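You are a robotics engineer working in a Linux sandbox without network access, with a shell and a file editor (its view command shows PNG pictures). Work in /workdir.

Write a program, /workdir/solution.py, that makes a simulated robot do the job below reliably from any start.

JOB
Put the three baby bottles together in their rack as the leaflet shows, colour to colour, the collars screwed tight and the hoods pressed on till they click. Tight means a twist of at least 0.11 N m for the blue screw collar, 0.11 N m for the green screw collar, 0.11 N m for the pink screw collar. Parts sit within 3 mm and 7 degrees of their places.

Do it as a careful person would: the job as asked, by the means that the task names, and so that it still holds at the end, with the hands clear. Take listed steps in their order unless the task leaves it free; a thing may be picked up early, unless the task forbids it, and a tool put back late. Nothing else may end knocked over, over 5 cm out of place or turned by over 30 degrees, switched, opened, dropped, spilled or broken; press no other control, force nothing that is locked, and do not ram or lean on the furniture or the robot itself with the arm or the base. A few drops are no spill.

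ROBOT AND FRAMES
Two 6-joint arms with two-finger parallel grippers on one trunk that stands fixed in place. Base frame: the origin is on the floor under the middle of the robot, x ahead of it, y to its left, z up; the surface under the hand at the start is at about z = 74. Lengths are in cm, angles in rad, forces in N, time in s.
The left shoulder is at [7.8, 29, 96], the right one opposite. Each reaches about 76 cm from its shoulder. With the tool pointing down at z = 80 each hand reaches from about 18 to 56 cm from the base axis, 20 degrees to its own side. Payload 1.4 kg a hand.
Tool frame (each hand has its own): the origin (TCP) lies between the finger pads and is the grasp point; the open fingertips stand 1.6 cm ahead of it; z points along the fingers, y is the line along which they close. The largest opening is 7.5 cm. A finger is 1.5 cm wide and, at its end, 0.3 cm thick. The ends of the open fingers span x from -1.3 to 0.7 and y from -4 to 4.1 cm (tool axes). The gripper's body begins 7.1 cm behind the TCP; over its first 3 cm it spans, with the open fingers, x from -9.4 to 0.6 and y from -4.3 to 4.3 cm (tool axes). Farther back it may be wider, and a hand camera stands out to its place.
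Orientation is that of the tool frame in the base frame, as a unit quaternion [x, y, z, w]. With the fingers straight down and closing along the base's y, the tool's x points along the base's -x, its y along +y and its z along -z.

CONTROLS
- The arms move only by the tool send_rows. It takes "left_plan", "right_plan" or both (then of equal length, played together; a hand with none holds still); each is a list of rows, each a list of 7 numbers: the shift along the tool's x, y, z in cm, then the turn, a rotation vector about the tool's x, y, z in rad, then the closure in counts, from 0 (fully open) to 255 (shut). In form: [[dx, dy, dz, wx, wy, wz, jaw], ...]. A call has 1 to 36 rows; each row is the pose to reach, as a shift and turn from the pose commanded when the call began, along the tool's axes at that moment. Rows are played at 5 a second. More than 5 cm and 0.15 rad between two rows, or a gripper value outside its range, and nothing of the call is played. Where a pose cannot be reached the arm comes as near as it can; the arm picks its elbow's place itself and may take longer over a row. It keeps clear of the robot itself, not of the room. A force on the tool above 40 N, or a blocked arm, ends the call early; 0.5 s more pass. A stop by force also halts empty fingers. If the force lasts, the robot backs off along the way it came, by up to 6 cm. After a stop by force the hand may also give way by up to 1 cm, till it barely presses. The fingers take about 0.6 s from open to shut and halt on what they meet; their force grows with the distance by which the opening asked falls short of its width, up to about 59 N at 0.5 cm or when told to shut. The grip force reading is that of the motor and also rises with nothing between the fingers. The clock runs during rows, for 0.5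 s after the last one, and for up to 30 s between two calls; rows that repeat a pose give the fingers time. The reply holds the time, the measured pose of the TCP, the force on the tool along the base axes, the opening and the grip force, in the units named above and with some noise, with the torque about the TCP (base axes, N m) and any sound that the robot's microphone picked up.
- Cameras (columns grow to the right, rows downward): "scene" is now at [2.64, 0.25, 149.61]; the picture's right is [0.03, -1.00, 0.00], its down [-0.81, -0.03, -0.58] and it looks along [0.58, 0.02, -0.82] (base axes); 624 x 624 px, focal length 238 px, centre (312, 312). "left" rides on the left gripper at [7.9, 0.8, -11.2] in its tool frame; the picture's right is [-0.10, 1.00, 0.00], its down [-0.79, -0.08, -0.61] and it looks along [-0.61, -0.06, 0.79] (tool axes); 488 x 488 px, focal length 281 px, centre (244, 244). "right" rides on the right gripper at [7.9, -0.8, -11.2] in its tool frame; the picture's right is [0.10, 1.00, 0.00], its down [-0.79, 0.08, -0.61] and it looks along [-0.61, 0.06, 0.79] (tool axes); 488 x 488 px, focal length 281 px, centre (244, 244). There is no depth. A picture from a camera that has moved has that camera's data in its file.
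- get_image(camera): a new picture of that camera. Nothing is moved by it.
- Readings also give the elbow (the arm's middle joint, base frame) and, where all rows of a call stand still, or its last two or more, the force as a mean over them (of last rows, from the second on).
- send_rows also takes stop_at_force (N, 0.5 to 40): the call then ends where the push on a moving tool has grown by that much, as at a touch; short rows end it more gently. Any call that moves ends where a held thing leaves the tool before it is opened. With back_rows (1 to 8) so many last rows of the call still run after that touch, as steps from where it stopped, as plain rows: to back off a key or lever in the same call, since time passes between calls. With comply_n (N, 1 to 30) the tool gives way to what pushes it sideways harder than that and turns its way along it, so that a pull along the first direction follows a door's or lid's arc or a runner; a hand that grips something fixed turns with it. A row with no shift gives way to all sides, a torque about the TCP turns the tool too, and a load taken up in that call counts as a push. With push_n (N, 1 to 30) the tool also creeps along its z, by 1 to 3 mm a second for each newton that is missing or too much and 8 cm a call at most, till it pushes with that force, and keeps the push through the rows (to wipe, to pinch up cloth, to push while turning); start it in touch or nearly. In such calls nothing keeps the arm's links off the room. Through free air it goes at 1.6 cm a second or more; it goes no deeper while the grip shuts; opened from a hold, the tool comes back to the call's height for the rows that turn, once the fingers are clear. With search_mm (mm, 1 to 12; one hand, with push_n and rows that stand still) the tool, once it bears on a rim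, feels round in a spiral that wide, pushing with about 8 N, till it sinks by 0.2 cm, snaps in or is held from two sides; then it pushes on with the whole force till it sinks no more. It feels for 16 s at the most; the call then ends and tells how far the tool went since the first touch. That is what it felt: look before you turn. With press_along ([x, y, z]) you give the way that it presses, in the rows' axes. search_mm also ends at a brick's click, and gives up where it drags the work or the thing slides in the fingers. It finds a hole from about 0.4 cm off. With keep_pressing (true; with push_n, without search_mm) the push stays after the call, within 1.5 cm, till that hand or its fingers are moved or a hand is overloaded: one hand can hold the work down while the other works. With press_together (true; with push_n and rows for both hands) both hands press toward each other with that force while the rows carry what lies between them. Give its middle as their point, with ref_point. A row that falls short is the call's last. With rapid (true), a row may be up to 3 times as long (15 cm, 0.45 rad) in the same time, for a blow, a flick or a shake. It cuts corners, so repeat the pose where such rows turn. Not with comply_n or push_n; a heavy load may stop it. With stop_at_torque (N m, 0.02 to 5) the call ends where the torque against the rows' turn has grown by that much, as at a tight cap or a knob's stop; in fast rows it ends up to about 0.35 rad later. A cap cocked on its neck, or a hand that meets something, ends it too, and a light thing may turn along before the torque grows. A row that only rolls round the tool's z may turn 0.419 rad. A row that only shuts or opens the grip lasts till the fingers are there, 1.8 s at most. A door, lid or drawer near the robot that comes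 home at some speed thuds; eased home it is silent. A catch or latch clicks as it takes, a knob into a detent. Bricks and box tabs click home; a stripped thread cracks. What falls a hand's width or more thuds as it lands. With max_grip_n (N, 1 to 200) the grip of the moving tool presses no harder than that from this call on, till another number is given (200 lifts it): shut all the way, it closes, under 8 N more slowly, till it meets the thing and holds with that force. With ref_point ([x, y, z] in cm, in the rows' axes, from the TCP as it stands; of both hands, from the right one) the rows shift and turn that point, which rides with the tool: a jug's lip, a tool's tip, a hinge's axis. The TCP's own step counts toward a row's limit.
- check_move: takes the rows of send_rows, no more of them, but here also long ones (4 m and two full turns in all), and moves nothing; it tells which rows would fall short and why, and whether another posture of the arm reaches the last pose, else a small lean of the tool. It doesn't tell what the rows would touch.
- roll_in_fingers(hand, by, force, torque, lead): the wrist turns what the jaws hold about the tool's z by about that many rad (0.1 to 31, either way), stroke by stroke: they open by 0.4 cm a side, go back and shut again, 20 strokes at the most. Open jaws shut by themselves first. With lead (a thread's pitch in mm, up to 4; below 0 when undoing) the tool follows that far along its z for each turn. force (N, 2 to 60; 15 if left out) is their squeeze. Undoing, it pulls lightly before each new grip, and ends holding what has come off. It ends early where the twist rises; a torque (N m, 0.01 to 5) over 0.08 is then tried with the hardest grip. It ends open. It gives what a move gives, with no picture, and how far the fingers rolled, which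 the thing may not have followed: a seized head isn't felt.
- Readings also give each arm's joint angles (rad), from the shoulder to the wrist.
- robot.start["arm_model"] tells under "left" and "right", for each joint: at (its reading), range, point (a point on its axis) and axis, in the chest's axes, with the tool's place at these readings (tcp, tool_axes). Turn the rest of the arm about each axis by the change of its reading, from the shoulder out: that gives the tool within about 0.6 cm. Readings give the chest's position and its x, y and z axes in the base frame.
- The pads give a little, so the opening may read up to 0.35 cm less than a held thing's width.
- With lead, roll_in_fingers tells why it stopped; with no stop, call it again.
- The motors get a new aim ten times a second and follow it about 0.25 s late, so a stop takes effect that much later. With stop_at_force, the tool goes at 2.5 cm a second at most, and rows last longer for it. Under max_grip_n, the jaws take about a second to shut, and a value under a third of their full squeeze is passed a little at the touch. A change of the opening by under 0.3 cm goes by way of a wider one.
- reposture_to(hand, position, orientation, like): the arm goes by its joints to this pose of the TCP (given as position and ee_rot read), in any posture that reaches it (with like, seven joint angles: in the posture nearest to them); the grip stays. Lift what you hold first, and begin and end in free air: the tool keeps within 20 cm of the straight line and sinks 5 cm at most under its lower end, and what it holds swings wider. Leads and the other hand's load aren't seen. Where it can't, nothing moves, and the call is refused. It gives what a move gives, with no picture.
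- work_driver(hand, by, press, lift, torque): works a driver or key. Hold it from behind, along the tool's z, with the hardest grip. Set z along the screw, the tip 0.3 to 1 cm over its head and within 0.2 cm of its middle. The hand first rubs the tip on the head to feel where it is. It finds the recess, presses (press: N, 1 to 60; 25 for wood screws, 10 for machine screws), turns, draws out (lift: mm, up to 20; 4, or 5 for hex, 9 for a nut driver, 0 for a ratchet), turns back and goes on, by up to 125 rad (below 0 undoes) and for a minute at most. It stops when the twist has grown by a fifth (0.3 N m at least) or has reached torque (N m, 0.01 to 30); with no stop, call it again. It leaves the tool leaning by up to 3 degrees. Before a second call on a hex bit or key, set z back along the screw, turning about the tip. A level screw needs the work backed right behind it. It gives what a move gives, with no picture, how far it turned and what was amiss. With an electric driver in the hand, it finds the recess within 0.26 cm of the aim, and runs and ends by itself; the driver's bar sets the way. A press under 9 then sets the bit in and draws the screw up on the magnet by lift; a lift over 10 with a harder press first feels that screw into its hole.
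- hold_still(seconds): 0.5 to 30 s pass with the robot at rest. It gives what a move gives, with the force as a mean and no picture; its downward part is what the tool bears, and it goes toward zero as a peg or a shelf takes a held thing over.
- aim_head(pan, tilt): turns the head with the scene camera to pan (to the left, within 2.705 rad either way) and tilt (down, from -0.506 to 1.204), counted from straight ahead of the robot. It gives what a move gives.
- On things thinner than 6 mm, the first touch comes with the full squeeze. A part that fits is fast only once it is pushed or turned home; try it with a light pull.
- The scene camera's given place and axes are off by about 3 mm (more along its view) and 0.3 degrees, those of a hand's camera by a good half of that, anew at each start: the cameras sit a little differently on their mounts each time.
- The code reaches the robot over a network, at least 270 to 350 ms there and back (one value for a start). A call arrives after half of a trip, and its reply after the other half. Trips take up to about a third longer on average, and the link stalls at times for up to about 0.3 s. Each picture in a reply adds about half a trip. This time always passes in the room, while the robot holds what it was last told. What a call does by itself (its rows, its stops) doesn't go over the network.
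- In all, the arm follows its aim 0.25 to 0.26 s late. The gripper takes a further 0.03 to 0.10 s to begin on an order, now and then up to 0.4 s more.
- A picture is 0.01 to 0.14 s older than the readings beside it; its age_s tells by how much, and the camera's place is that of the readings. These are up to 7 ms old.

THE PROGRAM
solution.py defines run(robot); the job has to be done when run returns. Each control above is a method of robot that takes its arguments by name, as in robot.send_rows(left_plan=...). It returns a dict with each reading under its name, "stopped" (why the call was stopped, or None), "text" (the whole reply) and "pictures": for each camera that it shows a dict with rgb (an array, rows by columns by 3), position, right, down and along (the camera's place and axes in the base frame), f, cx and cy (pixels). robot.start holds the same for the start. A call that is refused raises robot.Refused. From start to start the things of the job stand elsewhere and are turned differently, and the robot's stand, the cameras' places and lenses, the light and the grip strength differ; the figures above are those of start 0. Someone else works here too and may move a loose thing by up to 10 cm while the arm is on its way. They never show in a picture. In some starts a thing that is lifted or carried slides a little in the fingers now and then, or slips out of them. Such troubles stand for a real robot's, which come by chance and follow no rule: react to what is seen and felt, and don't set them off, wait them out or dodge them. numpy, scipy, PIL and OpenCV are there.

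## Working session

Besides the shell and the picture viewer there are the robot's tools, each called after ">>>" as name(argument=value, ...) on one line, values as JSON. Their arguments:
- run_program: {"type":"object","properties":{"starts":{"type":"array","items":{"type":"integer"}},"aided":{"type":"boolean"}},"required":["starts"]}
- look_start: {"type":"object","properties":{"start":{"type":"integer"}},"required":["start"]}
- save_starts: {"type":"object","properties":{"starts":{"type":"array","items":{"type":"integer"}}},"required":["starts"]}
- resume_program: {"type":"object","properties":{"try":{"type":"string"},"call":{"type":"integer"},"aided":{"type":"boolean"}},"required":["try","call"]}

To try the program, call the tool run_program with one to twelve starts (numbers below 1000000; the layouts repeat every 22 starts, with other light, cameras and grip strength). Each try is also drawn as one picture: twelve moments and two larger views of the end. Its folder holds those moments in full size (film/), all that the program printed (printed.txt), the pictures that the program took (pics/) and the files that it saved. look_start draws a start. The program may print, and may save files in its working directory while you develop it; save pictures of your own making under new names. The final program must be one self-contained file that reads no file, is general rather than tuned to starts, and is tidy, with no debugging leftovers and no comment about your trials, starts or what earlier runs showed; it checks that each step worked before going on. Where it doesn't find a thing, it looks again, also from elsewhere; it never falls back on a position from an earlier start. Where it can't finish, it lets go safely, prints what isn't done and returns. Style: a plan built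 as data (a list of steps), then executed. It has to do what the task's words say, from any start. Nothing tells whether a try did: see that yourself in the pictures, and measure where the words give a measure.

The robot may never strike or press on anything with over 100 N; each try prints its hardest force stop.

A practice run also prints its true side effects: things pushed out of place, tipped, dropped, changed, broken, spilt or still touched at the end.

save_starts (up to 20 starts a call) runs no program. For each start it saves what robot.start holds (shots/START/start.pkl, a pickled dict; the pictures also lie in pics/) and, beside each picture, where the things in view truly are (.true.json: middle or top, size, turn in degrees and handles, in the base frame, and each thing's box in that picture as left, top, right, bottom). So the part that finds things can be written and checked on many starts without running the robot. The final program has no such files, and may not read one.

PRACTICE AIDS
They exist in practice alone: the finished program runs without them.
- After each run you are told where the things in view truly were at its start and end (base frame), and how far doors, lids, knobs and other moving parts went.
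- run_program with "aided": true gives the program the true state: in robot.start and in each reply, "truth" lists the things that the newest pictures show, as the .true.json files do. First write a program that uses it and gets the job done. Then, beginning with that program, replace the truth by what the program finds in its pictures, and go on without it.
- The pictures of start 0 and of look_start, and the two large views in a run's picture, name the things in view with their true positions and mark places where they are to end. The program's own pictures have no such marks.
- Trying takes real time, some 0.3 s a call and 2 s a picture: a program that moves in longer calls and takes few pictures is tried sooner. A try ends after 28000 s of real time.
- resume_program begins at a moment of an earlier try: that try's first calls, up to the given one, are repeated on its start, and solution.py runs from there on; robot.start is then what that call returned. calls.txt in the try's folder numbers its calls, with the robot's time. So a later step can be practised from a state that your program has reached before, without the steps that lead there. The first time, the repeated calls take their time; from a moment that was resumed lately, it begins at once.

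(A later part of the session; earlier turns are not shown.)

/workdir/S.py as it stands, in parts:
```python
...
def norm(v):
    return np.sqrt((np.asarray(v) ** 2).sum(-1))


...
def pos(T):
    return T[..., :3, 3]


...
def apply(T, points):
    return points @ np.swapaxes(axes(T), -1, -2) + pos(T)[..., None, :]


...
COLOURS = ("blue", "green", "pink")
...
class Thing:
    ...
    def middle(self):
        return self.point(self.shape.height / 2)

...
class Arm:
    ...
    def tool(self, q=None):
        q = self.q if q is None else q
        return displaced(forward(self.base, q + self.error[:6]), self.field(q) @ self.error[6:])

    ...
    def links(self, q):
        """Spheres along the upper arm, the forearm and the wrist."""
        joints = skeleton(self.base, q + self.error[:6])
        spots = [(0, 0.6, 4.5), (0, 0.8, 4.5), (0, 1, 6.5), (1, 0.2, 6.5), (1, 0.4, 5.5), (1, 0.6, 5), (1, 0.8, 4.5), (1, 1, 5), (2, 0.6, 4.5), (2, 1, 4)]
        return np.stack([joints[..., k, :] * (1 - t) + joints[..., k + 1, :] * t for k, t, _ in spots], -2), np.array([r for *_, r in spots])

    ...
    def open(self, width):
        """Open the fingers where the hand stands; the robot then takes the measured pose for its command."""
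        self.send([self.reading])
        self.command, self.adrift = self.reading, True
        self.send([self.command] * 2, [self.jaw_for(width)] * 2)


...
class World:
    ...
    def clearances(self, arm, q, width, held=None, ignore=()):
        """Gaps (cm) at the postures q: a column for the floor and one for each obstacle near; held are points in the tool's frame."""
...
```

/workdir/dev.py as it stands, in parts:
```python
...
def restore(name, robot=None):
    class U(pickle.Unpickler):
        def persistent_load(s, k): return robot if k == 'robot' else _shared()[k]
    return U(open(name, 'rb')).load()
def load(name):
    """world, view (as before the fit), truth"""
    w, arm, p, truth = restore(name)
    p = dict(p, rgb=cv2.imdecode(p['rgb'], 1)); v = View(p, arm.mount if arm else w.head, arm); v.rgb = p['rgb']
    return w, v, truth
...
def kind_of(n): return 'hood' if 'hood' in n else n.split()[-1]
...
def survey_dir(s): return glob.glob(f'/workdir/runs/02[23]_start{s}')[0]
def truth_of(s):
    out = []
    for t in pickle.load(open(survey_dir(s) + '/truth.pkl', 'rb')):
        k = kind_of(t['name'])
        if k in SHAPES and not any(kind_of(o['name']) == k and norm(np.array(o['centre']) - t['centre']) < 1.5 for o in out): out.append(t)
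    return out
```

```bash
cd /workdir && cat > tmp/spont.py <<'E'
from dev import *
for run in sys.argv[1:]:
    print('==',run); known={}
    for f in sorted(glob.glob(f'/workdir/runs/{run}/snap/*.pkl')):
        n=int(f[-8:-4]); w, arm, p, truth = restore(f)
        if not truth: continue
        held=[a.held.middle() for a in w.arms if a.held]
        for t in truth:
            c=np.array(t['centre']); L=known.setdefault(t['name'],[])
            d=[norm(c-o[0]) for o in L]
            if d and min(d)<.05 and abs(L[int(np.argmin(d))][1]-t['yaw'])<2: L[int(np.argmin(d))][2]=n; continue
            hand=min(norm(pos(a.tool())-c) for a in w.arms)
            if d and hand>11 and (min(d)<11 or len(L)>=(1 if t['name'].split()[0] in COLOURS else 3)):
                o=L[int(np.argmin(d))]
                if not (len(L)<3 and t['name'].split()[0] not in COLOURS and min(d)>3): print(n,t['name'],o[0],o[1],'(last',o[2],') ->',c,t['yaw'],'t',t['tilt'],f'hand {hand:.0f}', 'held', [str(a.held) for a in w.arms if a.held])
            L.append([c,t['yaw'],n])
E
cd tmp && python3 spont.py 030_start{23,25,28,31,33,36} | cut -c1-170
```

```text
== 030_start23
72 vent tube [45.9 31.3 75.7] 135.0 (last 66 ) -> [45.7 31.4 75.7] 136.0 t 84 hand 14 held ['green bottle']
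105 blue baby bottle [51.2 -3.1 79.7] 135.0 (last 100 ) -> [51.2 -3.  79.7] 135.0 t 0 hand 13 held []
352 vent insert [ 51.1 -21.4  85.8] -5.0 (last 343 ) -> [ 51.1 -21.3  85.8] -5.0 t 0 hand 19 held ['teat']
542 vent insert [ 51.1 -21.6  85.8] -1.0 (last 533 ) -> [ 51.2 -21.6  85.8] -1.0 t 0 hand 18 held []
552 vent tube [ 51.2 -21.5  81.3] 46.0 (last 507 ) -> [ 51.2 -21.5  81.3] 48.0 t 0 hand 18 held []
560 vent tube [ 51.2 -21.5  81.3] 46.0 (last 507 ) -> [ 51.2 -21.5  81.3] 48.0 t 0 hand 18 held []
560 vent insert [ 51.2 -21.4  85.8] -6.0 (last 507 ) -> [ 51.2 -21.5  85.8] -2.0 t 0 hand 18 held []
570 vent tube [ 51.2 -21.5  81.3] 46.0 (last 507 ) -> [ 51.2 -21.5  81.3] 48.0 t 0 hand 18 held []
580 vent tube [ 51.2 -21.5  81.3] 46.0 (last 507 ) -> [ 51.2 -21.4  81.3] 48.0 t 0 hand 18 held []
592 vent insert [51.2 -2.8 85.8] -161.0 (last 533 ) -> [51.2 -2.8 85.8] 16.0 t 0 hand 11 held []
592 vent tube [51.2 -2.9 81.3] 43.0 (last 523 ) -> [51.2 -2.9 81.3] -144.0 t 0 hand 14 held []
658 vent insert [51.3 -2.8 85.8] -153.0 (last 570 ) -> [51.3 -2.8 85.8] 16.0 t 0 hand 20 held []
658 green baby bottle [ 51.3 -12.   79.7] 17.0 (last 645 ) -> [ 51.3 -12.   79.7] -115.0 t 0 hand 15 held []
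658 vent tube [ 51.4 -12.1  81.3] 67.0 (last 628 ) -> [ 51.4 -12.1  81.3] -148.0 t 0 hand 14 held []
658 vent insert [ 51.3 -12.1  85.8] 110.0 (last 620 ) -> [ 51.3 -12.1  85.8] -106.0 t 0 hand 11 held []
658 green screw collar [ 51.3 -12.   84.8] -124.0 (last 645 ) -> [ 51.3 -12.   84.8] 104.0 t 0 hand 12 held []
660 vent insert [51.3 -2.8 85.8] -153.0 (last 570 ) -> [51.3 -2.8 85.8] 16.0 t 0 hand 19 held []
660 green baby bottle [ 51.3 -12.   79.7] 17.0 (last 645 ) -> [ 51.3 -12.   79.7] -115.0 t 0 hand 12 held []
670 vent insert [51.3 -2.8 85.8] -153.0 (last 570 ) -> [51.3 -2.8 85.8] 16.0 t 0 hand 19 held []
670 green baby bottle [ 51.3 -12.   79.7] 17.0 (last 645 ) -> [ 51.3 -12.   79.7] -115.0 t 0 hand 12 held []
679 vent insert [51.3 -2.8 85.8] -153.0 (last 570 ) -> [51.3 -2.8 85.8] 16.0 t 0 hand 19 held []
679 green baby bottle [ 51.3 -12.   79.7] 17.0 (last 645 ) -> [ 51.3 -12.   79.7] -115.0 t 0 hand 12 held []
687 vent insert [51.3 -2.8 85.8] -153.0 (last 570 ) -> [51.3 -2.8 85.8] 16.0 t 0 hand 19 held []
687 green baby bottle [ 51.3 -12.   79.7] 17.0 (last 645 ) -> [ 51.3 -12.   79.7] -115.0 t 0 hand 12 held []
696 vent insert [51.3 -2.8 85.8] -153.0 (last 570 ) -> [51.3 -2.8 85.8] 16.0 t 0 hand 19 held []
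696 green baby bottle [ 51.3 -12.   79.7] 17.0 (last 645 ) -> [ 51.3 -12.   79.7] -115.0 t 0 hand 12 held []
705 vent insert [51.3 -2.8 85.8] -153.0 (last 570 ) -> [51.3 -2.8 85.8] 16.0 t 0 hand 19 held []
705 green baby bottle [ 51.3 -12.   79.7] 17.0 (last 645 ) -> [ 51.3 -12.   79.7] -115.0 t 0 hand 11 held []
714 blue baby bottle [51.3 -2.9 79.7] -48.0 (last 705 ) -> [51.4 -2.9 79.7] -48.0 t 0 hand 20 held []
714 vent insert [51.3 -2.8 85.8] -153.0 (last 570 ) -> [51.3 -2.8 85.8] 16.0 t 0 hand 19 held []
714 green baby bottle [ 51.3 -12.   79.7] 17.0 (last 645 ) -> [ 51.3 -12.   79.7] -115.0 t 0 hand 11 held []
714 blue screw collar [51.3 -2.9 84.8] -97.0 (last 705 ) -> [51.4 -2.9 84.8] -97.0 t 0 hand 19 held []
718 vent insert [51.3 -2.8 85.8] -153.0 (last 570 ) -> [51.3 -2.8 85.8] 16.0 t 0 hand 48 held []
718 green baby bottle [ 51.3 -12.   79.7] 17.0 (last 645 ) -> [ 51.3 -12.   79.7] -115.0 t 0 hand 40 held []
718 vent tube [ 51.4 -12.1  81.3] 67.0 (last 628 ) -> [ 51.4 -12.1  81.3] -148.0 t 0 hand 39 held []
718 vent insert [ 51.4 -12.1  85.8] 109.0 (last 628 ) -> [ 51.4 -12.1  85.8] -106.0 t 0 hand 40 held []
718 bottle teat [ 51.3 -12.1  87.1] 133.0 (last 612 ) -> [ 51.3 -12.1  87.1] -84.0 t 0 hand 40 held []
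718 green screw collar [ 51.3 -12.   84.8] -124.0 (last 645 ) -> [ 51.3 -12.   84.8] 104.0 t 0 hand 40 held []
720 vent insert [51.3 -2.8 85.8] -153.0 (last 570 ) -> [51.3 -2.8 85.8] 16.0 t 0 hand 49 held []
720 green baby bottle [ 51.3 -12.   79.7] 17.0 (last 645 ) -> [ 51.3 -12.   79.7] -115.0 t 0 hand 40 held []
720 vent tube [ 51.4 -12.1  81.3] 67.0 (last 628 ) -> [ 51.4 -12.1  81.3] -148.0 t 0 hand 40 held []
720 vent insert [ 51.4 -12.1  85.8] 109.0 (last 628 ) -> [ 51.4 -12.1  85.8] -106.0 t 0 hand 41 held []
720 bottle teat [ 51.3 -12.1  87.1] 133.0 (last 612 ) -> [ 51.3 -12.1  87.1] -84.0 t 0 hand 41 held []
720 green screw collar [ 51.3 -12.   84.8] -124.0 (last 645 ) -> [ 51.3 -12.   84.8] 104.0 t 0 hand 40 held []
726 vent insert [51.3 -2.8 85.8] -153.0 (last 570 ) -> [51.3 -2.8 85.8] 16.0 t 0 hand 49 held ['blue hood']
726 green baby bottle [ 51.3 -12.   79.7] 17.0 (last 645 ) -> [ 51.3 -12.   79.7] -115.0 t 0 hand 40 held ['blue hood']
726 vent tube [ 51.4 -12.1  81.3] 67.0 (last 628 ) -> [ 51.4 -12.1  81.3] -148.0 t 0 hand 40 held ['blue hood']
726 vent insert [ 51.4 -12.1  85.8] 109.0 (last 628 ) -> [ 51.4 -12.1  85.8] -106.0 t 0 hand 40 held ['blue hood']
726 bottle teat [ 51.3 -12.1  87.1] 133.0 (last 612 ) -> [ 51.3 -12.1  87.1] -84.0 t 0 hand 40 held ['blue hood']
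726 green screw collar [ 51.3 -12.   84.8] -124.0 (last 645 ) -> [ 51.3 -12.   84.8] 104.0 t 0 hand 40 held ['blue hood']
728 green baby bottle [ 51.3 -12.   79.7] 17.0 (last 645 ) -> [ 51.3 -12.   79.7] -115.0 t 0 hand 17 held ['blue hood']
728 vent tube [ 51.4 -12.1  81.3] 67.0 (last 628 ) -> [ 51.4 -12.1  81.3] -148.0 t 0 hand 16 held ['blue hood']
728 vent insert [ 51.4 -12.1  85.8] 109.0 (last 628 ) -> [ 51.4 -12.1  85.8] -106.0 t 0 hand 12 held ['blue hood']
728 bottle teat [ 51.3 -12.1  87.1] 133.0 (last 612 ) -> [ 51.3 -12.1  87.1] -84.0 t 0 hand 12 held ['blue hood']
728 green screw collar [ 51.3 -12.   84.8] -124.0 (last 645 ) -> [ 51.3 -12.   84.8] 104.0 t 0 hand 13 held ['blue hood']
730 green baby bottle [ 51.3 -12.   79.7] 17.0 (last 645 ) -> [ 51.3 -12.   79.7] -115.0 t 0 hand 13 held ['blue hood']
730 vent tube [ 51.4 -12.1  81.3] 67.0 (last 628 ) -> [ 51.4 -12.1  81.3] -148.0 t 0 hand 12 held ['blue hood']
736 green baby bottle [ 51.3 -12.   79.7] 17.0 (last 645 ) -> [ 51.3 -12.   79.7] -115.0 t 0 hand 14 held ['blue hood']
736 vent tube [ 51.4 -12.1  81.3] 67.0 (last 628 ) -> [ 51.4 -12.1  81.3] -148.0 t 0 hand 13 held ['blue hood']
736 green screw collar [ 51.3 -12.   84.8] -124.0 (last 645 ) -> [ 51.3 -12.   84.8] 104.0 t 0 hand 11 held ['blue hood']
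740 green baby bottle [ 51.3 -12.   79.7] 17.0 (last 645 ) -> [ 51.3 -12.   79.7] -115.0 t 0 hand 14 held ['blue hood']
740 vent tube [ 51.4 -12.1  81.3] 67.0 (last 628 ) -> [ 51.4 -12.1  81.3] -148.0 t 0 hand 13 held ['blue hood']
743 green baby bottle [ 51.3 -12.   79.7] 17.0 (last 645 ) -> [ 51.3 -12.   79.7] -115.0 t 0 hand 13 held ['blue hood']
743 vent tube [ 51.4 -12.1  81.3] 67.0 (last 628 ) -> [ 51.4 -12.1  81.3] -148.0 t 0 hand 12 held ['blue hood']
753 green baby bottle [ 51.3 -12.   79.7] 17.0 (last 645 ) -> [ 51.3 -12.   79.7] -115.0 t 0 hand 12 held ['blue hood']
753 vent tube [ 51.4 -12.1  81.3] 67.0 (last 628 ) -> [ 51.4 -12.1  81.3] -148.0 t 0 hand 11 held ['blue hood']
757 green baby bottle [ 51.3 -12.   79.7] 17.0 (last 645 ) -> [ 51.3 -12.   79.7] -115.0 t 0 hand 17 held []
757 vent tube [ 51.4 -12.1  81.3] 67.0 (last 628 ) -> [ 51.4 -12.1  81.3] -148.0 t 0 hand 15 held []
757 vent insert [ 51.4 -12.1  85.8] 109.0 (last 628 ) -> [ 51.4 -12.1  85.8] -106.0 t 0 hand 12 held []
757 bottle teat [ 51.3 -12.1  87.1] 133.0 (last 612 ) -> [ 51.3 -12.1  87.1] -84.0 t 0 hand 11 held []
757 green screw collar [ 51.3 -12.   84.8] -124.0 (last 645 ) -> [ 51.3 -12.   84.8] 104.0 t 0 hand 13 held []
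760 bottle teat [51.3 -2.9 87.1] -38.0 (last 580 ) -> [51.3 -2.9 87.1] -169.0 t 0 hand 50 held []
760 green baby bottle [ 51.3 -12.   79.7] 17.0 (last 645 ) -> [ 51.3 -12.   79.7] -115.0 t 0 hand 41 held []
760 vent tube [ 51.4 -12.1  81.3] 67.0 (last 628 ) -> [ 51.4 -12.1  81.3] -148.0 t 0 hand 41 held []
760 vent insert [ 51.4 -12.1  85.8] 109.0 (last 628 ) -> [ 51.4 -12.1  85.8] -106.0 t 0 hand 41 held []
760 bottle teat [ 51.3 -12.1  87.1] 133.0 (last 612 ) -> [ 51.3 -12.1  87.1] -84.0 t 0 hand 41 held []
760 green screw collar [ 51.3 -12.   84.8] -124.0 (last 645 ) -> [ 51.3 -12.   84.8] 104.0 t 0 hand 41 held []
762 bottle teat [51.3 -2.9 87.1] -38.0 (last 580 ) -> [51.3 -2.9 87.1] -169.0 t 0 hand 51 held []
762 green baby bottle [ 51.3 -12.   79.7] 17.0 (last 645 ) -> [ 51.3 -12.   79.7] -115.0 t 0 hand 41 held []
762 vent tube [ 51.4 -12.1  81.3] 67.0 (last 628 ) -> [ 51.4 -12.1  81.3] -148.0 t 0 hand 41 held []
762 vent insert [ 51.4 -12.1  85.8] 109.0 (last 628 ) -> [ 51.4 -12.1  85.8] -106.0 t 0 hand 42 held []
762 bottle teat [ 51.3 -12.1  87.1] 133.0 (last 612 ) -> [ 51.3 -12.1  87.1] -84.0 t 0 hand 42 held []
762 green screw collar [ 51.3 -12.   84.8] -124.0 (last 645 ) -> [ 51.3 -12.   84.8] 104.0 t 0 hand 42 held []
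768 bottle teat [51.3 -2.9 87.1] -38.0 (last 580 ) -> [51.3 -2.9 87.1] -169.0 t 0 hand 51 held ['green hood']
768 green baby bottle [ 51.3 -12.   79.7] 17.0 (last 645 ) -> [ 51.3 -12.   79.7] -115.0 t 0 hand 42 held ['green hood']
768 vent tube [ 51.4 -12.1  81.3] 67.0 (last 628 ) -> [ 51.4 -12.1  81.3] -148.0 t 0 hand 42 held ['green hood']
768 vent insert [ 51.4 -12.1  85.8] 109.0 (last 628 ) -> [ 51.4 -12.1  85.8] -106.0 t 0 hand 42 held ['green hood']
768 bottle teat [ 51.3 -12.1  87.1] 133.0 (last 612 ) -> [ 51.3 -12.1  87.1] -84.0 t 0 hand 42 held ['green hood']
768 green screw collar [ 51.3 -12.   84.8] -124.0 (last 645 ) -> [ 51.3 -12.   84.8] 104.0 t 0 hand 42 held ['green hood']
770 bottle teat [51.3 -2.9 87.1] -38.0 (last 580 ) -> [51.3 -2.9 87.1] -169.0 t 0 hand 12 held ['green hood']
770 green baby bottle [ 51.3 -12.   79.7] 17.0 (last 645 ) -> [ 51.3 -12.   79.7] -115.0 t 0 hand 15 held ['green hood']
770 vent tube [ 51.4 -12.1  81.3] 67.0 (last 628 ) -> [ 51.4 -12.1  81.3] -148.0 t 0 hand 14 held ['green hood']
784 bottle teat [51.3 -2.9 87.1] -38.0 (last 580 ) -> [51.3 -2.9 87.1] -169.0 t 0 hand 11 held []
784 green baby bottle [ 51.3 -12.   79.7] 17.0 (last 645 ) -> [ 51.3 -12.   79.7] -116.0 t 0 hand 14 held []
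784 vent tube [ 51.4 -12.1  81.3] 67.0 (last 628 ) -> [ 51.4 -12.1  81.3] -149.0 t 0 hand 12 held []
787 bottle teat [51.3 -2.9 87.1] -38.0 (last 580 ) -> [51.3 -2.9 87.1] -169.0 t 0 hand 12 held []
787 green baby bottle [ 51.3 -12.   79.7] 17.0 (last 645 ) -> [ 51.3 -12.   79.7] -116.0 t 0 hand 14 held []
787 vent tube [ 51.4 -12.1  81.3] 67.0 (last 628 ) -> [ 51.4 -12.1  81.3] -149.0 t 0 hand 13 held []
795 green baby bottle [ 51.3 -12.   79.7] 17.0 (last 645 ) -> [ 51.3 -12.   79.7] -116.0 t 0 hand 13 held ['green hood']
795 vent tube [ 51.3 -12.1  81.3] 69.0 (last 612 ) -> [ 51.3 -12.   81.3] -149.0 t 0 hand 11 held ['green hood']
797 bottle teat [51.3 -2.9 87.1] -38.0 (last 580 ) -> [51.3 -2.9 87.1] -169.0 t 0 hand 12 held ['green hood']
797 green baby bottle [ 51.3 -12.   79.7] 17.0 (last 645 ) -> [ 51.3 -12.   79.7] -116.0 t 0 hand 15 held ['green hood']
813 vent tube [51.2 -2.9 81.3] 43.0 (last 523 ) -> [51.2 -2.9 81.3] -145.0 t 0 hand 12 held ['green hood']
818 vent tube [51.2 -2.9 81.3] 43.0 (last 523 ) -> [51.2 -2.9 81.3] -145.0 t 0 hand 12 held ['green hood']
825 vent tube [51.2 -2.9 81.3] 43.0 (last 523 ) -> [51.2 -2.9 81.3] -145.0 t 0 hand 12 held ['green hood']
830 vent tube [51.2 -2.9 81.3] 43.0 (last 523 ) -> [51.2 -2.9 81.3] -145.0 t 0 hand 13 held ['green hood']
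836 vent tube [51.2 -2.9 81.3] 43.0 (last 523 ) -> [51.2 -2.9 81.3] -145.0 t 0 hand 12 held ['green hood']
843 vent tube [51.2 -2.9 81.3] 43.0 (last 523 ) -> [51.2 -2.9 81.3] -145.0 t 0 hand 12 held ['green hood']
848 vent tube [51.2 -2.9 81.3] 43.0 (last 523 ) -> [51.2 -2.9 81.3] -145.0 t 0 hand 12 held ['green hood']
858 vent tube [51.2 -2.9 81.3] 43.0 (last 523 ) -> [51.2 -2.9 81.3] -145.0 t 0 hand 12 held ['green hood']
867 vent tube [51.2 -2.9 81.3] 43.0 (last 523 ) -> [51.2 -2.9 81.3] -145.0 t 0 hand 12 held ['green hood']
871 vent tube [51.2 -2.9 81.3] 43.0 (last 523 ) -> [51.2 -2.9 81.3] -145.0 t 0 hand 13 held ['green hood']
875 vent tube [51.2 -2.9 81.3] 43.0 (last 523 ) -> [51.2 -2.9 81.3] -145.0 t 0 hand 12 held ['green hood']
882 vent tube [51.2 -2.9 81.3] 43.0 (last 523 ) -> [51.2 -2.9 81.3] -145.0 t 0 hand 13 held ['green hood']
887 vent tube [51.2 -2.9 81.3] 43.0 (last 523 ) -> [51.2 -2.9 81.3] -145.0 t 0 hand 12 held ['green hood']
890 vent insert [51.2 -2.8 85.8] -161.0 (last 533 ) -> [51.2 -2.8 85.8] 15.0 t 0 hand 14 held ['green hood']
890 bottle teat [51.3 -2.9 87.1] -38.0 (last 580 ) -> [51.3 -2.9 87.1] -169.0 t 0 hand 13 held ['green hood']
890 green baby bottle [ 51.2 -12.1  79.7] 103.0 (last 594 ) -> [ 51.2 -12.1  79.7] -119.0 t 0 hand 16 held ['green hood']
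890 vent tube [ 51.2 -12.1  81.3] 70.0 (last 594 ) -> [ 51.2 -12.1  81.3] -152.0 t 0 hand 14 held ['green hood']
890 vent tube [51.2 -2.9 81.3] 43.0 (last 523 ) -> [51.2 -2.9 81.3] -145.0 t 0 hand 17 held ['green hood']
892 vent insert [51.2 -2.8 85.8] -161.0 (last 533 ) -> [51.2 -2.8 85.8] 15.0 t 0 hand 13 held ['green hood']
892 bottle teat [51.3 -2.9 87.1] -38.0 (last 580 ) -> [51.3 -2.9 87.1] -169.0 t 0 hand 12 held ['green hood']
892 green baby bottle [ 51.2 -12.1  79.7] 103.0 (last 594 ) -> [ 51.2 -12.1  79.7] -119.0 t 0 hand 14 held ['green hood']
892 vent tube [ 51.2 -12.1  81.3] 70.0 (last 594 ) -> [ 51.2 -12.1  81.3] -152.0 t 0 hand 13 held ['green hood']
892 vent tube [51.2 -2.9 81.3] 43.0 (last 523 ) -> [51.2 -2.9 81.3] -145.0 t 0 hand 16 held ['green hood']
894 vent tube [51.2 -2.9 81.3] 43.0 (last 523 ) -> [51.2 -2.9 81.3] -145.0 t 0 hand 13 held ['green hood']
949 pink baby bottle [ 51.4 -21.2  79.7] -101.0 (last 705 ) -> [ 51.4 -21.3  79.7] 102.0 t 0 hand 13 held ['green hood']
957 vent tube [ 51.4 -21.2  81.3] -19.0 (last 705 ) -> [ 51.3 -21.2  81.3] -176.0 t 0 hand 17 held ['green hood']
957 vent insert [51.3 -2.8 85.8] -153.0 (last 570 ) -> [51.3 -2.8 85.8] 15.0 t 0 hand 14 held ['green hood']
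957 green baby bottle [ 51.6 -11.9  79.7] -121.0 (last 954 ) -> [ 51.6 -12.   79.7] -120.0 t 0 hand 16 held ['green hood']
957 bottle teat [ 51.3 -21.2  87.1] -6.0 (last 705 ) -> [ 51.4 -21.2  87.1] -163.0 t 0 hand 12 held ['green hood']
959 vent insert [51.3 -2.8 85.8] -153.0 (last 570 ) -> [51.3 -2.8 85.8] 15.0 t 0 hand 14 held ['green hood']
961 vent insert [51.3 -2.8 85.8] -153.0 (last 570 ) -> [51.3 -2.8 85.8] 15.0 t 0 hand 13 held ['green hood']
970 vent insert [51.3 -2.8 85.8] -153.0 (last 570 ) -> [51.3 -2.8 85.8] 15.0 t 0 hand 14 held []
976 vent insert [51.3 -2.8 85.8] -153.0 (last 570 ) -> [51.3 -2.8 85.8] 15.0 t 0 hand 13 held ['green hood']
978 vent insert [51.3 -2.8 85.8] -153.0 (last 570 ) -> [51.3 -2.8 85.8] 15.0 t 0 hand 13 held ['green hood']
990 vent insert [51.3 -2.8 85.8] -153.0 (last 570 ) -> [51.3 -2.8 85.8] 15.0 t 0 hand 12 held []
993 vent insert [51.3 -2.8 85.8] -153.0 (last 570 ) -> [51.3 -2.8 85.8] 15.0 t 0 hand 42 held []
995 vent insert [51.3 -2.8 85.8] -153.0 (last 570 ) -> [51.3 -2.8 85.8] 15.0 t 0 hand 42 held []
< truncated lines 141-640 >
1243 green baby bottle [ 46.  -12.2  79.7] -118.0 (last 1235 ) -> [ 46.  -12.1  79.7] -118.0 t 0 hand 11 held []
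1291 blue baby bottle [46.3 -3.  79.7] -66.0 (last 1243 ) -> [46.3 -3.  79.7] 81.0 t 0 hand 15 held []
1291 vent tube [46.3 -3.  81.3] -13.0 (last 1235 ) -> [46.3 -3.  81.3] 133.0 t 0 hand 13 held []
1301 blue baby bottle [46.3 -3.  79.7] -66.0 (last 1243 ) -> [46.3 -3.  79.7] 81.0 t 0 hand 11 held []
1310 blue baby bottle [46.3 -3.  79.7] -66.0 (last 1243 ) -> [46.3 -3.  79.7] 81.0 t 0 hand 11 held []
1350 blue baby bottle [46.3 -3.  79.7] -66.0 (last 1243 ) -> [46.3 -3.  79.7] 81.0 t 0 hand 21 held []
1350 vent tube [46.3 -3.  81.3] -13.0 (last 1235 ) -> [46.3 -3.  81.3] 133.0 t 0 hand 21 held []
1350 vent insert [46.3 -3.  85.8] 81.0 (last 1235 ) -> [46.3 -3.  85.8] -131.0 t 0 hand 21 held []
1350 bottle teat [46.3 -3.  87.1] -43.0 (last 1259 ) -> [46.3 -3.  87.1] 108.0 t 0 hand 22 held []
1352 blue baby bottle [46.3 -3.  79.7] -66.0 (last 1243 ) -> [46.3 -3.  79.7] 81.0 t 0 hand 21 held []
1352 vent tube [46.3 -3.  81.3] -13.0 (last 1235 ) -> [46.3 -3.  81.3] 133.0 t 0 hand 21 held []
1352 vent insert [46.3 -3.  85.8] 81.0 (last 1235 ) -> [46.3 -3.  85.8] -131.0 t 0 hand 22 held []
1352 bottle teat [46.3 -3.  87.1] -43.0 (last 1259 ) -> [46.3 -3.  87.1] 108.0 t 0 hand 23 held []
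1356 blue baby bottle [46.3 -3.  79.7] -66.0 (last 1243 ) -> [46.3 -3.  79.7] 81.0 t 0 hand 20 held ['blue hood']
1356 vent tube [46.3 -3.  81.3] -13.0 (last 1235 ) -> [46.3 -3.  81.3] 133.0 t 0 hand 20 held ['blue hood']
1356 vent insert [46.3 -3.  85.8] 81.0 (last 1235 ) -> [46.3 -3.  85.8] -131.0 t 0 hand 21 held ['blue hood']
1356 bottle teat [46.3 -3.  87.1] -43.0 (last 1259 ) -> [46.3 -3.  87.1] 108.0 t 0 hand 21 held ['blue hood']
1358 blue baby bottle [46.3 -3.  79.7] -66.0 (last 1243 ) -> [46.3 -3.  79.7] 81.0 t 0 hand 14 held ['blue hood']
1358 vent tube [46.3 -3.  81.3] -13.0 (last 1235 ) -> [46.3 -3.  81.3] 133.0 t 0 hand 13 held ['blue hood']
1369 blue baby bottle [46.3 -2.9 79.7] -71.0 (last 1269 ) -> [46.3 -2.9 79.7] 81.0 t 0 hand 13 held []
1369 vent tube [46.3 -3.  81.3] -13.0 (last 1235 ) -> [46.3 -3.  81.3] 133.0 t 0 hand 12 held []
1372 blue baby bottle [46.3 -2.9 79.7] -71.0 (last 1269 ) -> [46.3 -2.9 79.7] 81.0 t 0 hand 53 held []
1372 vent tube [46.3 -3.  81.3] -13.0 (last 1235 ) -> [46.3 -3.  81.3] 133.0 t 0 hand 52 held []
1372 vent insert [46.3 -3.  85.8] 81.0 (last 1235 ) -> [46.3 -3.  85.8] -131.0 t 0 hand 50 held []
1372 bottle teat [46.3 -3.  87.1] -43.0 (last 1259 ) -> [46.3 -3.  87.1] 107.0 t 0 hand 49 held []
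1374 blue baby bottle [46.3 -2.9 79.7] -71.0 (last 1269 ) -> [46.3 -2.9 79.7] 81.0 t 0 hand 53 held []
1374 vent tube [46.3 -3.  81.3] -13.0 (last 1235 ) -> [46.3 -3.  81.3] 133.0 t 0 hand 52 held []
1374 vent insert [46.3 -3.  85.8] 81.0 (last 1235 ) -> [46.3 -3.  85.8] -131.0 t 0 hand 50 held []
1374 bottle teat [46.3 -3.  87.1] -43.0 (last 1259 ) -> [46.3 -3.  87.1] 107.0 t 0 hand 49 held []
1379 blue baby bottle [46.3 -2.9 79.7] -71.0 (last 1269 ) -> [46.3 -2.9 79.7] 81.0 t 0 hand 53 held ['green hood']
1379 vent tube [46.3 -3.  81.3] -13.0 (last 1235 ) -> [46.3 -3.  81.3] 133.0 t 0 hand 52 held ['green hood']
1379 vent insert [46.3 -3.  85.8] 81.0 (last 1235 ) -> [46.3 -3.  85.8] -131.0 t 0 hand 50 held ['green hood']
1379 bottle teat [46.3 -3.  87.1] -43.0 (last 1259 ) -> [46.3 -3.  87.1] 107.0 t 0 hand 49 held ['green hood']
1381 blue baby bottle [46.3 -2.9 79.7] -71.0 (last 1269 ) -> [46.3 -2.9 79.7] 81.0 t 0 hand 18 held ['green hood']
1381 vent tube [46.3 -3.  81.3] -13.0 (last 1235 ) -> [46.3 -3.  81.3] 133.0 t 0 hand 16 held ['green hood']
1381 vent insert [46.3 -3.  85.8] 81.0 (last 1235 ) -> [46.3 -3.  85.8] -131.0 t 0 hand 13 held ['green hood']
1381 bottle teat [46.3 -3.  87.1] -43.0 (last 1259 ) -> [46.3 -3.  87.1] 107.0 t 0 hand 12 held ['green hood']
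1383 blue baby bottle [46.3 -2.9 79.7] -71.0 (last 1269 ) -> [46.3 -2.9 79.7] 81.0 t 0 hand 13 held ['green hood']
1383 vent tube [46.3 -3.  81.3] -13.0 (last 1235 ) -> [46.3 -3.  81.3] 133.0 t 0 hand 12 held ['green hood']
1388 blue baby bottle [46.3 -2.9 79.7] -71.0 (last 1269 ) -> [46.3 -2.9 79.7] 81.0 t 0 hand 13 held ['green hood']
1388 vent tube [46.3 -3.  81.3] -13.0 (last 1235 ) -> [46.3 -3.  81.3] 133.0 t 0 hand 11 held ['green hood']
1392 blue baby bottle [46.3 -2.9 79.7] -71.0 (last 1269 ) -> [46.3 -2.9 79.7] 81.0 t 0 hand 16 held []
1392 vent tube [46.3 -3.  81.3] -13.0 (last 1235 ) -> [46.3 -3.  81.3] 133.0 t 0 hand 15 held []
1392 vent insert [46.3 -3.  85.8] 81.0 (last 1235 ) -> [46.3 -3.  85.8] -131.0 t 0 hand 12 held []
1395 blue baby bottle [46.3 -2.9 79.7] -71.0 (last 1269 ) -> [46.3 -2.9 79.7] 81.0 t 0 hand 16 held []
1395 vent tube [46.3 -3.  81.3] -13.0 (last 1235 ) -> [46.3 -3.  81.3] 133.0 t 0 hand 15 held []
1402 blue baby bottle [46.3 -2.9 79.7] -71.0 (last 1269 ) -> [46.3 -2.9 79.7] 81.0 t 0 hand 19 held []
1402 vent tube [46.3 -3.  81.3] -13.0 (last 1235 ) -> [46.3 -3.  81.3] 133.0 t 0 hand 17 held []
1402 vent insert [46.3 -3.  85.8] 81.0 (last 1235 ) -> [46.3 -3.  85.8] -131.0 t 0 hand 14 held []
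1402 bottle teat [46.3 -3.  87.1] -43.0 (last 1259 ) -> [46.3 -3.  87.1] 107.0 t 0 hand 13 held []
1402 blue teat hood [46.3 -2.8 87.9] -148.0 (last 1365 ) -> [46.3 -2.9 87.8] -147.0 t 0 hand 12 held []
== 030_start36
349 vent tube [46.2 -7.3 81.3] 55.0 (last 340 ) -> [46.2 -7.4 81.3] 55.0 t 0 hand 12 held ['insert']
640 green baby bottle [46.1 -7.3 79.7] -133.0 (last 631 ) -> [46.  -7.3 79.7] -133.0 t 0 hand 11 held ['pink collar']
674 bottle teat [ 46.1 -16.4  87.1] 37.0 (last 666 ) -> [ 46.1 -16.5  87.1] 37.0 t 0 hand 19 held []
713 blue baby bottle [46.2  2.1 79.7] 97.0 (last 698 ) -> [46.2  2.1 79.7] -32.0 t 0 hand 15 held []
713 blue screw collar [46.2  2.1 84.8] 127.0 (last 698 ) -> [46.2  2.1 84.8] -2.0 t 0 hand 11 held []
715 blue baby bottle [46.2  2.1 79.7] 97.0 (last 698 ) -> [46.2  2.1 79.7] -32.0 t 0 hand 11 held []
725 blue baby bottle [46.2  2.1 79.7] 97.0 (last 698 ) -> [46.2  2.1 79.7] -32.0 t 0 hand 11 held []
735 blue baby bottle [46.2  2.1 79.7] 97.0 (last 698 ) -> [46.3  2.1 79.7] -32.0 t 0 hand 11 held []
773 vent tube [46.1 -7.2 81.3] 56.0 (last 640 ) -> [46.1 -7.2 81.3] -166.0 t 0 hand 14 held []
831 bottle teat [ 46.  -16.4  87.1] -18.0 (last 817 ) -> [ 46.  -16.4  87.1] -168.0 t 0 hand 33 held []
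831 vent insert [46.1 -7.2 85.8] -45.0 (last 753 ) -> [46.1 -7.2 85.8] 99.0 t 0 hand 40 held []
831 pink baby bottle [ 46.1 -16.4  79.7] 33.0 (last 640 ) -> [ 46.1 -16.4  79.7] -172.0 t 0 hand 33 held []
831 vent tube [46.1 -7.2 81.3] 56.0 (last 640 ) -> [46.1 -7.2 81.3] -166.0 t 0 hand 40 held []
831 bottle teat [46.1 -7.1 87.1] 161.0 (last 761 ) -> [46.1 -7.1 87.1] 5.0 t 0 hand 40 held []
833 bottle teat [ 46.  -16.4  87.1] -18.0 (last 817 ) -> [ 46.  -16.4  87.1] -168.0 t 0 hand 36 held []
833 vent insert [46.1 -7.2 85.8] -45.0 (last 753 ) -> [46.1 -7.2 85.8] 99.0 t 0 hand 42 held []
833 pink baby bottle [ 46.1 -16.4  79.7] 33.0 (last 640 ) -> [ 46.1 -16.4  79.7] -172.0 t 0 hand 35 held []
833 vent tube [46.1 -7.2 81.3] 56.0 (last 640 ) -> [46.1 -7.2 81.3] -166.0 t 0 hand 41 held []
833 bottle teat [46.1 -7.1 87.1] 161.0 (last 761 ) -> [46.1 -7.1 87.1] 5.0 t 0 hand 42 held []
838 bottle teat [ 46.  -16.4  87.1] -18.0 (last 817 ) -> [ 46.  -16.4  87.1] -168.0 t 0 hand 35 held ['blue hood']
838 vent insert [46.1 -7.2 85.8] -45.0 (last 753 ) -> [46.1 -7.2 85.8] 99.0 t 0 hand 42 held ['blue hood']
838 pink baby bottle [ 46.1 -16.4  79.7] 33.0 (last 640 ) -> [ 46.1 -16.4  79.7] -172.0 t 0 hand 35 held ['blue hood']
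838 vent tube [46.1 -7.2 81.3] 56.0 (last 640 ) -> [46.1 -7.2 81.3] -166.0 t 0 hand 41 held ['blue hood']
838 bottle teat [46.1 -7.1 87.1] 161.0 (last 761 ) -> [46.1 -7.1 87.1] 5.0 t 0 hand 42 held ['blue hood']
840 bottle teat [ 46.  -16.4  87.1] -18.0 (last 817 ) -> [ 46.  -16.4  87.1] -168.0 t 0 hand 20 held ['blue hood']
840 vent insert [46.1 -7.2 85.8] -45.0 (last 753 ) -> [46.1 -7.2 85.8] 99.0 t 0 hand 12 held ['blue hood']
840 pink baby bottle [ 46.1 -16.4  79.7] 33.0 (last 640 ) -> [ 46.1 -16.4  79.7] -172.0 t 0 hand 23 held ['blue hood']
840 vent tube [46.1 -7.2 81.3] 56.0 (last 640 ) -> [46.1 -7.2 81.3] -166.0 t 0 hand 16 held ['blue hood']
840 bottle teat [46.1 -7.1 87.1] 161.0 (last 761 ) -> [46.1 -7.1 87.1] 5.0 t 0 hand 12 held ['blue hood']
842 bottle teat [ 46.  -16.4  87.1] -18.0 (last 817 ) -> [ 46.  -16.4  87.1] -168.0 t 0 hand 19 held ['blue hood']
842 pink baby bottle [ 46.1 -16.4  79.7] 33.0 (last 640 ) -> [ 46.1 -16.4  79.7] -172.0 t 0 hand 21 held ['blue hood']
842 vent tube [46.1 -7.2 81.3] 56.0 (last 640 ) -> [46.1 -7.2 81.3] -166.0 t 0 hand 13 held ['blue hood']
849 bottle teat [ 46.  -16.4  87.1] -18.0 (last 817 ) -> [ 46.  -16.4  87.1] -168.0 t 0 hand 18 held ['blue hood']
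849 pink baby bottle [ 46.1 -16.4  79.7] 33.0 (last 640 ) -> [ 46.1 -16.4  79.7] -172.0 t 0 hand 20 held ['blue hood']
849 vent tube [46.1 -7.2 81.3] 56.0 (last 640 ) -> [46.1 -7.2 81.3] -166.0 t 0 hand 12 held ['blue hood']
853 bottle teat [ 46.  -16.4  87.1] -18.0 (last 817 ) -> [ 46.  -16.4  87.1] -168.0 t 0 hand 19 held []
853 vent insert [46.1 -7.2 85.8] -45.0 (last 753 ) -> [46.1 -7.2 85.8] 99.0 t 0 hand 12 held []
853 pink baby bottle [ 46.1 -16.4  79.7] 33.0 (last 640 ) -> [ 46.1 -16.4  79.7] -172.0 t 0 hand 23 held []
853 vent tube [46.1 -7.2 81.3] 56.0 (last 640 ) -> [46.1 -7.2 81.3] -166.0 t 0 hand 15 held []
856 bottle teat [ 46.  -16.4  87.1] -18.0 (last 817 ) -> [ 46.  -16.4  87.1] -168.0 t 0 hand 33 held []
856 vent insert [46.1 -7.2 85.8] -45.0 (last 753 ) -> [46.1 -7.2 85.8] 99.0 t 0 hand 42 held []
856 pink baby bottle [ 46.1 -16.4  79.7] 33.0 (last 640 ) -> [ 46.1 -16.4  79.7] -172.0 t 0 hand 33 held []
856 vent tube [46.1 -7.2 81.3] 56.0 (last 640 ) -> [46.1 -7.2 81.3] -166.0 t 0 hand 42 held []
856 bottle teat [46.1 -7.1 87.1] 161.0 (last 761 ) -> [46.1 -7.1 87.1] 5.0 t 0 hand 42 held []
858 bottle teat [ 46.  -16.4  87.1] -18.0 (last 817 ) -> [ 46.  -16.4  87.1] -168.0 t 0 hand 25 held []
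858 vent insert [46.1 -7.2 85.8] -45.0 (last 753 ) -> [46.1 -7.2 85.8] 99.0 t 0 hand 34 held []
858 pink baby bottle [ 46.1 -16.4  79.7] 33.0 (last 640 ) -> [ 46.1 -16.4  79.7] -172.0 t 0 hand 25 held []
858 vent tube [46.1 -7.2 81.3] 56.0 (last 640 ) -> [46.1 -7.2 81.3] -166.0 t 0 hand 33 held []
858 bottle teat [46.1 -7.1 87.1] 161.0 (last 761 ) -> [46.1 -7.1 87.1] 5.0 t 0 hand 34 held []
860 bottle teat [ 46.  -16.4  87.1] -18.0 (last 817 ) -> [ 46.  -16.4  87.1] -168.0 t 0 hand 26 held []
860 vent insert [46.1 -7.2 85.8] -45.0 (last 753 ) -> [46.1 -7.2 85.8] 99.0 t 0 hand 34 held []
860 pink baby bottle [ 46.1 -16.4  79.7] 33.0 (last 640 ) -> [ 46.1 -16.4  79.7] -172.0 t 0 hand 25 held []
860 vent tube [46.1 -7.2 81.3] 56.0 (last 640 ) -> [46.1 -7.2 81.3] -166.0 t 0 hand 34 held []
860 bottle teat [46.1 -7.1 87.1] 161.0 (last 761 ) -> [46.1 -7.1 87.1] 5.0 t 0 hand 35 held []
864 bottle teat [ 46.  -16.4  87.1] -18.0 (last 817 ) -> [ 46.  -16.4  87.1] -168.0 t 0 hand 26 held ['green hood']
864 vent insert [46.1 -7.2 85.8] -45.0 (last 753 ) -> [46.1 -7.2 85.8] 99.0 t 0 hand 34 held ['green hood']
864 pink baby bottle [ 46.1 -16.4  79.7] 33.0 (last 640 ) -> [ 46.1 -16.4  79.7] -172.0 t 0 hand 25 held ['green hood']
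864 vent tube [46.1 -7.2 81.3] 56.0 (last 640 ) -> [46.1 -7.2 81.3] -166.0 t 0 hand 34 held ['green hood']
864 bottle teat [46.1 -7.1 87.1] 161.0 (last 761 ) -> [46.1 -7.1 87.1] 5.0 t 0 hand 34 held ['green hood']
866 bottle teat [ 46.  -16.4  87.1] -18.0 (last 817 ) -> [ 46.  -16.4  87.1] -168.0 t 0 hand 12 held ['green hood']
866 pink baby bottle [ 46.1 -16.4  79.7] 33.0 (last 640 ) -> [ 46.1 -16.4  79.7] -172.0 t 0 hand 18 held ['green hood']
866 vent tube [46.1 -7.2 81.3] 56.0 (last 640 ) -> [46.1 -7.2 81.3] -166.0 t 0 hand 13 held ['green hood']
868 pink baby bottle [ 46.1 -16.4  79.7] 33.0 (last 640 ) -> [ 46.1 -16.4  79.7] -172.0 t 0 hand 14 held ['green hood']
874 pink baby bottle [ 46.1 -16.4  79.7] 33.0 (last 640 ) -> [ 46.1 -16.4  79.7] -172.0 t 0 hand 13 held ['green hood']
878 bottle teat [ 46.  -16.4  87.1] -18.0 (last 817 ) -> [ 46.  -16.4  87.1] -168.0 t 0 hand 11 held []
878 pink baby bottle [ 46.1 -16.4  79.7] 33.0 (last 640 ) -> [ 46.1 -16.4  79.7] -172.0 t 0 hand 17 held []
878 vent tube [46.1 -7.2 81.3] 56.0 (last 640 ) -> [46.  -7.2 81.3] -166.0 t 0 hand 12 held []
881 bottle teat [ 46.  -16.4  87.1] -18.0 (last 817 ) -> [ 46.  -16.4  87.1] -168.0 t 0 hand 18 held []
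881 vent insert [46.1 -7.2 85.8] -45.0 (last 753 ) -> [46.1 -7.2 85.8] 99.0 t 0 hand 21 held []
881 pink baby bottle [ 46.1 -16.4  79.7] 33.0 (last 640 ) -> [ 46.1 -16.4  79.7] -172.0 t 0 hand 18 held []
883 bottle teat [ 46.  -16.4  87.1] -18.0 (last 817 ) -> [ 46.  -16.4  87.1] -168.0 t 0 hand 19 held []
883 vent insert [46.1 -7.2 85.8] -45.0 (last 753 ) -> [46.1 -7.2 85.8] 99.0 t 0 hand 22 held []
883 pink baby bottle [ 46.1 -16.4  79.7] 33.0 (last 640 ) -> [ 46.1 -16.4  79.7] -172.0 t 0 hand 17 held []
889 bottle teat [ 46.  -16.4  87.1] -18.0 (last 817 ) -> [ 46.  -16.4  87.1] -168.0 t 0 hand 18 held ['pink hood']
889 vent insert [46.1 -7.2 85.8] -45.0 (last 753 ) -> [46.1 -7.2 85.8] 99.0 t 0 hand 21 held ['pink hood']
889 pink baby bottle [ 46.1 -16.4  79.7] 33.0 (last 640 ) -> [ 46.1 -16.4  79.7] -172.0 t 0 hand 17 held ['pink hood']
891 vent insert [46.1 -7.2 85.8] -45.0 (last 753 ) -> [46.1 -7.2 85.8] 99.0 t 0 hand 13 held ['pink hood']
891 pink baby bottle [ 46.1 -16.4  79.7] 33.0 (last 640 ) -> [ 46.1 -16.4  79.7] -172.0 t 0 hand 15 held ['pink hood']
903 vent insert [46.1 -7.2 85.8] -45.0 (last 753 ) -> [46.1 -7.2 85.8] 99.0 t 0 hand 12 held []
903 pink baby bottle [ 46.1 -16.4  79.7] 33.0 (last 640 ) -> [ 46.1 -16.4  79.7] -172.0 t 0 hand 13 held []
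907 bottle teat [ 46.1 -16.4  87.1] 37.0 (last 775 ) -> [ 46.1 -16.4  87.1] -168.0 t 0 hand 21 held []
907 vent insert [46.1 -7.2 85.8] -45.0 (last 753 ) -> [46.1 -7.2 85.8] 99.0 t 0 hand 14 held []
907 pink baby bottle [ 46.1 -16.4  79.7] 33.0 (last 640 ) -> [ 46.1 -16.4  79.7] -172.0 t 0 hand 25 held []
914 bottle teat [ 46.1 -16.4  87.1] 37.0 (last 775 ) -> [ 46.1 -16.4  87.1] -168.0 t 0 hand 13 held []
914 bottle teat [46.2  2.2 87.1] 178.0 (last 907 ) -> [46.3  2.2 87.1] 178.0 t 0 hand 12 held []
914 pink baby bottle [ 46.1 -16.4  79.7] 33.0 (last 640 ) -> [ 46.1 -16.4  79.7] -172.0 t 0 hand 19 held []
914 blue teat hood [46.3  2.1 87.9] 52.0 (last 849 ) -> [46.3  2.1 87.8] 53.0 t 0 hand 12 held []
921 vent insert [46.1 -7.2 85.8] -45.0 (last 753 ) -> [46.1 -7.2 85.8] 99.0 t 0 hand 14 held []
921 pink baby bottle [ 46.1 -16.4  79.7] 33.0 (last 640 ) -> [ 46.1 -16.4  79.7] -172.0 t 0 hand 16 held []
921 vent tube [46.1 -7.2 81.3] 56.0 (last 640 ) -> [46.1 -7.2 81.3] -166.0 t 0 hand 17 held []
921 bottle teat [46.1 -7.1 87.1] 161.0 (last 761 ) -> [46.1 -7.1 87.1] 5.0 t 0 hand 13 held []
921 green teat hood [46.1 -7.1 87.9] 143.0 (last 874 ) -> [46.1 -7.1 87.8] 143.0 t 0 hand 12 held []
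```

```bash
cd /workdir && cat > tmp/spont.py <<'E'
from dev import *
for run in sys.argv[1:]:
    print('==',run); known={}
    for f in sorted(glob.glob(f'/workdir/runs/{run}/snap/*.pkl')):
        n=int(f[-8:-4]); w, arm, p, truth = restore(f)
        if not truth or not w.furniture: continue
        for t in truth:
            c=np.array(t['centre']); L=known.setdefault(t['name'],[])
            r=abs(c-pos(w.rack.local))
            if r[0]<1.5 and r[1]<11: continue
            d=[norm(c-o[0]) for o in L]
            if d and min(d)<.05: L[int(np.argmin(d))][2]=n; continue
            hand=min(norm(pos(a.tool())-c) for a in w.arms)
            if d and hand>7 and (min(d)<3 or len(L)>=(1 if t['name'].split()[0] in COLOURS else 3)):
                o=L[int(np.argmin(d))]
                print(n,t['name'],o[0],o[1],'(last',o[2],') ->',c,t['yaw'],'t',t['tilt'],f'hand {hand:.0f}', *[str(a.held) for a in w.arms if a.held])
            L.append([c,t['yaw'],n])
E
cd tmp && python3 spont.py 030_start{23,25,28,31,33,36} | cut -c1-170 | head -50
```

```text
== 030_start23
72 vent tube [45.9 31.3 75.7] 135.0 (last 66 ) -> [45.7 31.4 75.7] 136.0 t 84 hand 14 green bottle
206 vent tube [38.1 10.9 79.6] 60.0 (last 199 ) -> [37.6 11.  76.1] 61.0 t 78 hand 7
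== 030_start25
338 vent tube [50.9 32.1 79.5] -87.0 (last 331 ) -> [50.7 32.3 76.1] -88.0 t 78 hand 7
392 vent insert [38.  43.3 74.9] 99.0 (last 389 ) -> [28.9 39.8 74.9] 100.0 t 0 hand 10
== 030_start28
111 vent tube [26.1 42.1 75.7] -172.0 (last 105 ) -> [25.9 42.  75.7] -171.0 t 84 hand 31 green bottle
135 vent tube [21.6 25.  75.7] 132.0 (last 130 ) -> [10.  24.6  4.5] 99.0 t 180 hand 85 pink bottle
== 030_start31
30 blue baby bottle [77.1 18.5 78.9] -32.0 (last 27 ) -> [72.  23.1 78.9] -32.0 t 0 hand 8
== 030_start33
48 blue baby bottle [30.5  5.3 80.6] -119.0 (last 40 ) -> [29.9  3.8 76.5] -102.0 t 90 hand 7
48 vent tube [33.8 22.2 76.1] -126.0 (last 40 ) -> [34.9 23.3 76.1] -112.0 t 78 hand 22
369 vent insert [34.8  9.1 80. ] 86.0 (last 362 ) -> [34.7  9.1 75.7] 86.0 t 180 hand 24
1122 vent insert [ 49.6 -38.7  79.1] 16.0 (last 1115 ) -> [ 49.6 -38.3  75.7] 17.0 t 180 hand 22
== 030_start36
278 vent tube [36.3 -3.6 79.3] -179.0 (last 268 ) -> [36.3 -4.3 75.3] 177.0 t 78 hand 7
856 green teat hood [ 56.4 -47.5  77.2] 110.0 (last 853 ) -> [ 53.6 -40.1  77.2] 101.0 t 0 hand 10
```

```bash
cd /workdir && cat > tmp/t.py <<'E'
from dev import *
for n in (204,206,210):
    w,arm,p,truth=restore(f'/workdir/runs/030_start28/snap/{n:04d}.pkl')
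    c,r=arm.links(arm.q); print(n,arm.q,'wall',w.walls, w.clearances(arm,arm.q[None],arm.width)); 
print(np.c_[c,r]); print(apply(arm.tool(),arm.spheres[:,:3])[:,1].max())
for s in range(22):
    T=truth_of(s); w=None
    import json
    rk=[t for t in pickle.load(open(survey_dir(s)+'/truth.pkl','rb')) if 'rack' in t['name']]
    rk=np.array(rk[0]['centre']) if rk else None
    print(s, rk, [(kind_of(t['name']),(np.array(t['centre'])-rk)[:2].round(1).tolist(),t['tilt']) for t in T if rk is not None and t['centre'][0]-rk[0]<-16.5 and t['tilt']>20 and t['tilt']<170], 'min dx', rk is not None and round(min(t['centre'][0]-rk[0] for t in T),1), 'max dy', rk is not None and round(max(t['centre'][1]-rk[1] for t in T),1))
E
cd tmp && python3 t.py; ls ../data
```

```text
204 [ 0.86  0.4   2.12  0.8   0.15 -0.8 ] wall [(array([ 0., -1.,  0.]), np.float64(-60.32246020535504))] [[4.   1.72 2.7 ]]
206 [ 0.89  0.49  2.19  0.64  0.15 -0.8 ] wall [(array([ 0., -1.,  0.]), np.float64(-60.32246020535504))] [[1.93 1.68 0.87 3.89]]
210 [ 0.89  0.4   2.17  0.74  0.15 -0.81] wall [(array([ 0., -1.,  0.]), np.float64(-60.32246020535504))] [[4.   1.72]]
[[ 11.27  36.35 110.56   4.5 ]
 [ 12.6   37.95 115.41   4.5 ]
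 [ 13.93  39.55 120.26   6.5 ]
 [ 16.26  42.36 116.78   6.5 ]
 [ 18.59  45.17 113.3    5.5 ]
 [ 20.92  47.98 109.81   5.  ]
 [ 23.26  50.79 106.33   4.5 ]
 [ 25.59  53.6  102.85   5.  ]
 [ 25.21  53.15  98.45   4.5 ]
 [ 24.96  52.84  95.52   4.  ]]
55.883491288495094
0 None [] min dx False max dy False
1 None [] min dx False max dy False
2 None [] min dx False max dy False
3 None [] min dx False max dy False
4 None [] min dx False max dy False
5 None [] min dx False max dy False
6 None [] min dx False max dy False
7 None [] min dx False max dy False
8 None [] min dx False max dy False
9 None [] min dx False max dy False
10 None [] min dx False max dy False
11 None [] min dx False max dy False
12 None [] min dx False max dy False
13 None [] min dx False max dy False
14 None [] min dx False max dy False
15 None [] min dx False max dy False
16 None [] min dx False max dy False
17 None [] min dx False max dy False
18 None [] min dx False max dy False
19 None [] min dx False max dy False
20 None [] min dx False max dy False
21 None [] min dx False max dy False
survey0.pkl
survey1.pkl
survey10.pkl
survey11.pkl
survey12.pkl
survey13.pkl
survey14.pkl
survey15.pkl
survey16.pkl
survey17.pkl
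survey18.pkl
survey19.pkl
survey2.pkl
survey20.pkl
survey21.pkl
survey3.pkl
survey4.pkl
survey5.pkl
survey6.pkl
survey7.pkl
survey8.pkl
survey9.pkl
world0.pkl
world1.pkl
world10.pkl
world11.pkl
world12.pkl
world13.pkl
world14.pkl
world15.pkl
world16.pkl
world17.pkl
world18.pkl
world19.pkl
world2.pkl
world20.pkl
world21.pkl
world3.pkl
world4.pkl
world5.pkl
world6.pkl
world7.pkl
world8.pkl
world9.pkl
```

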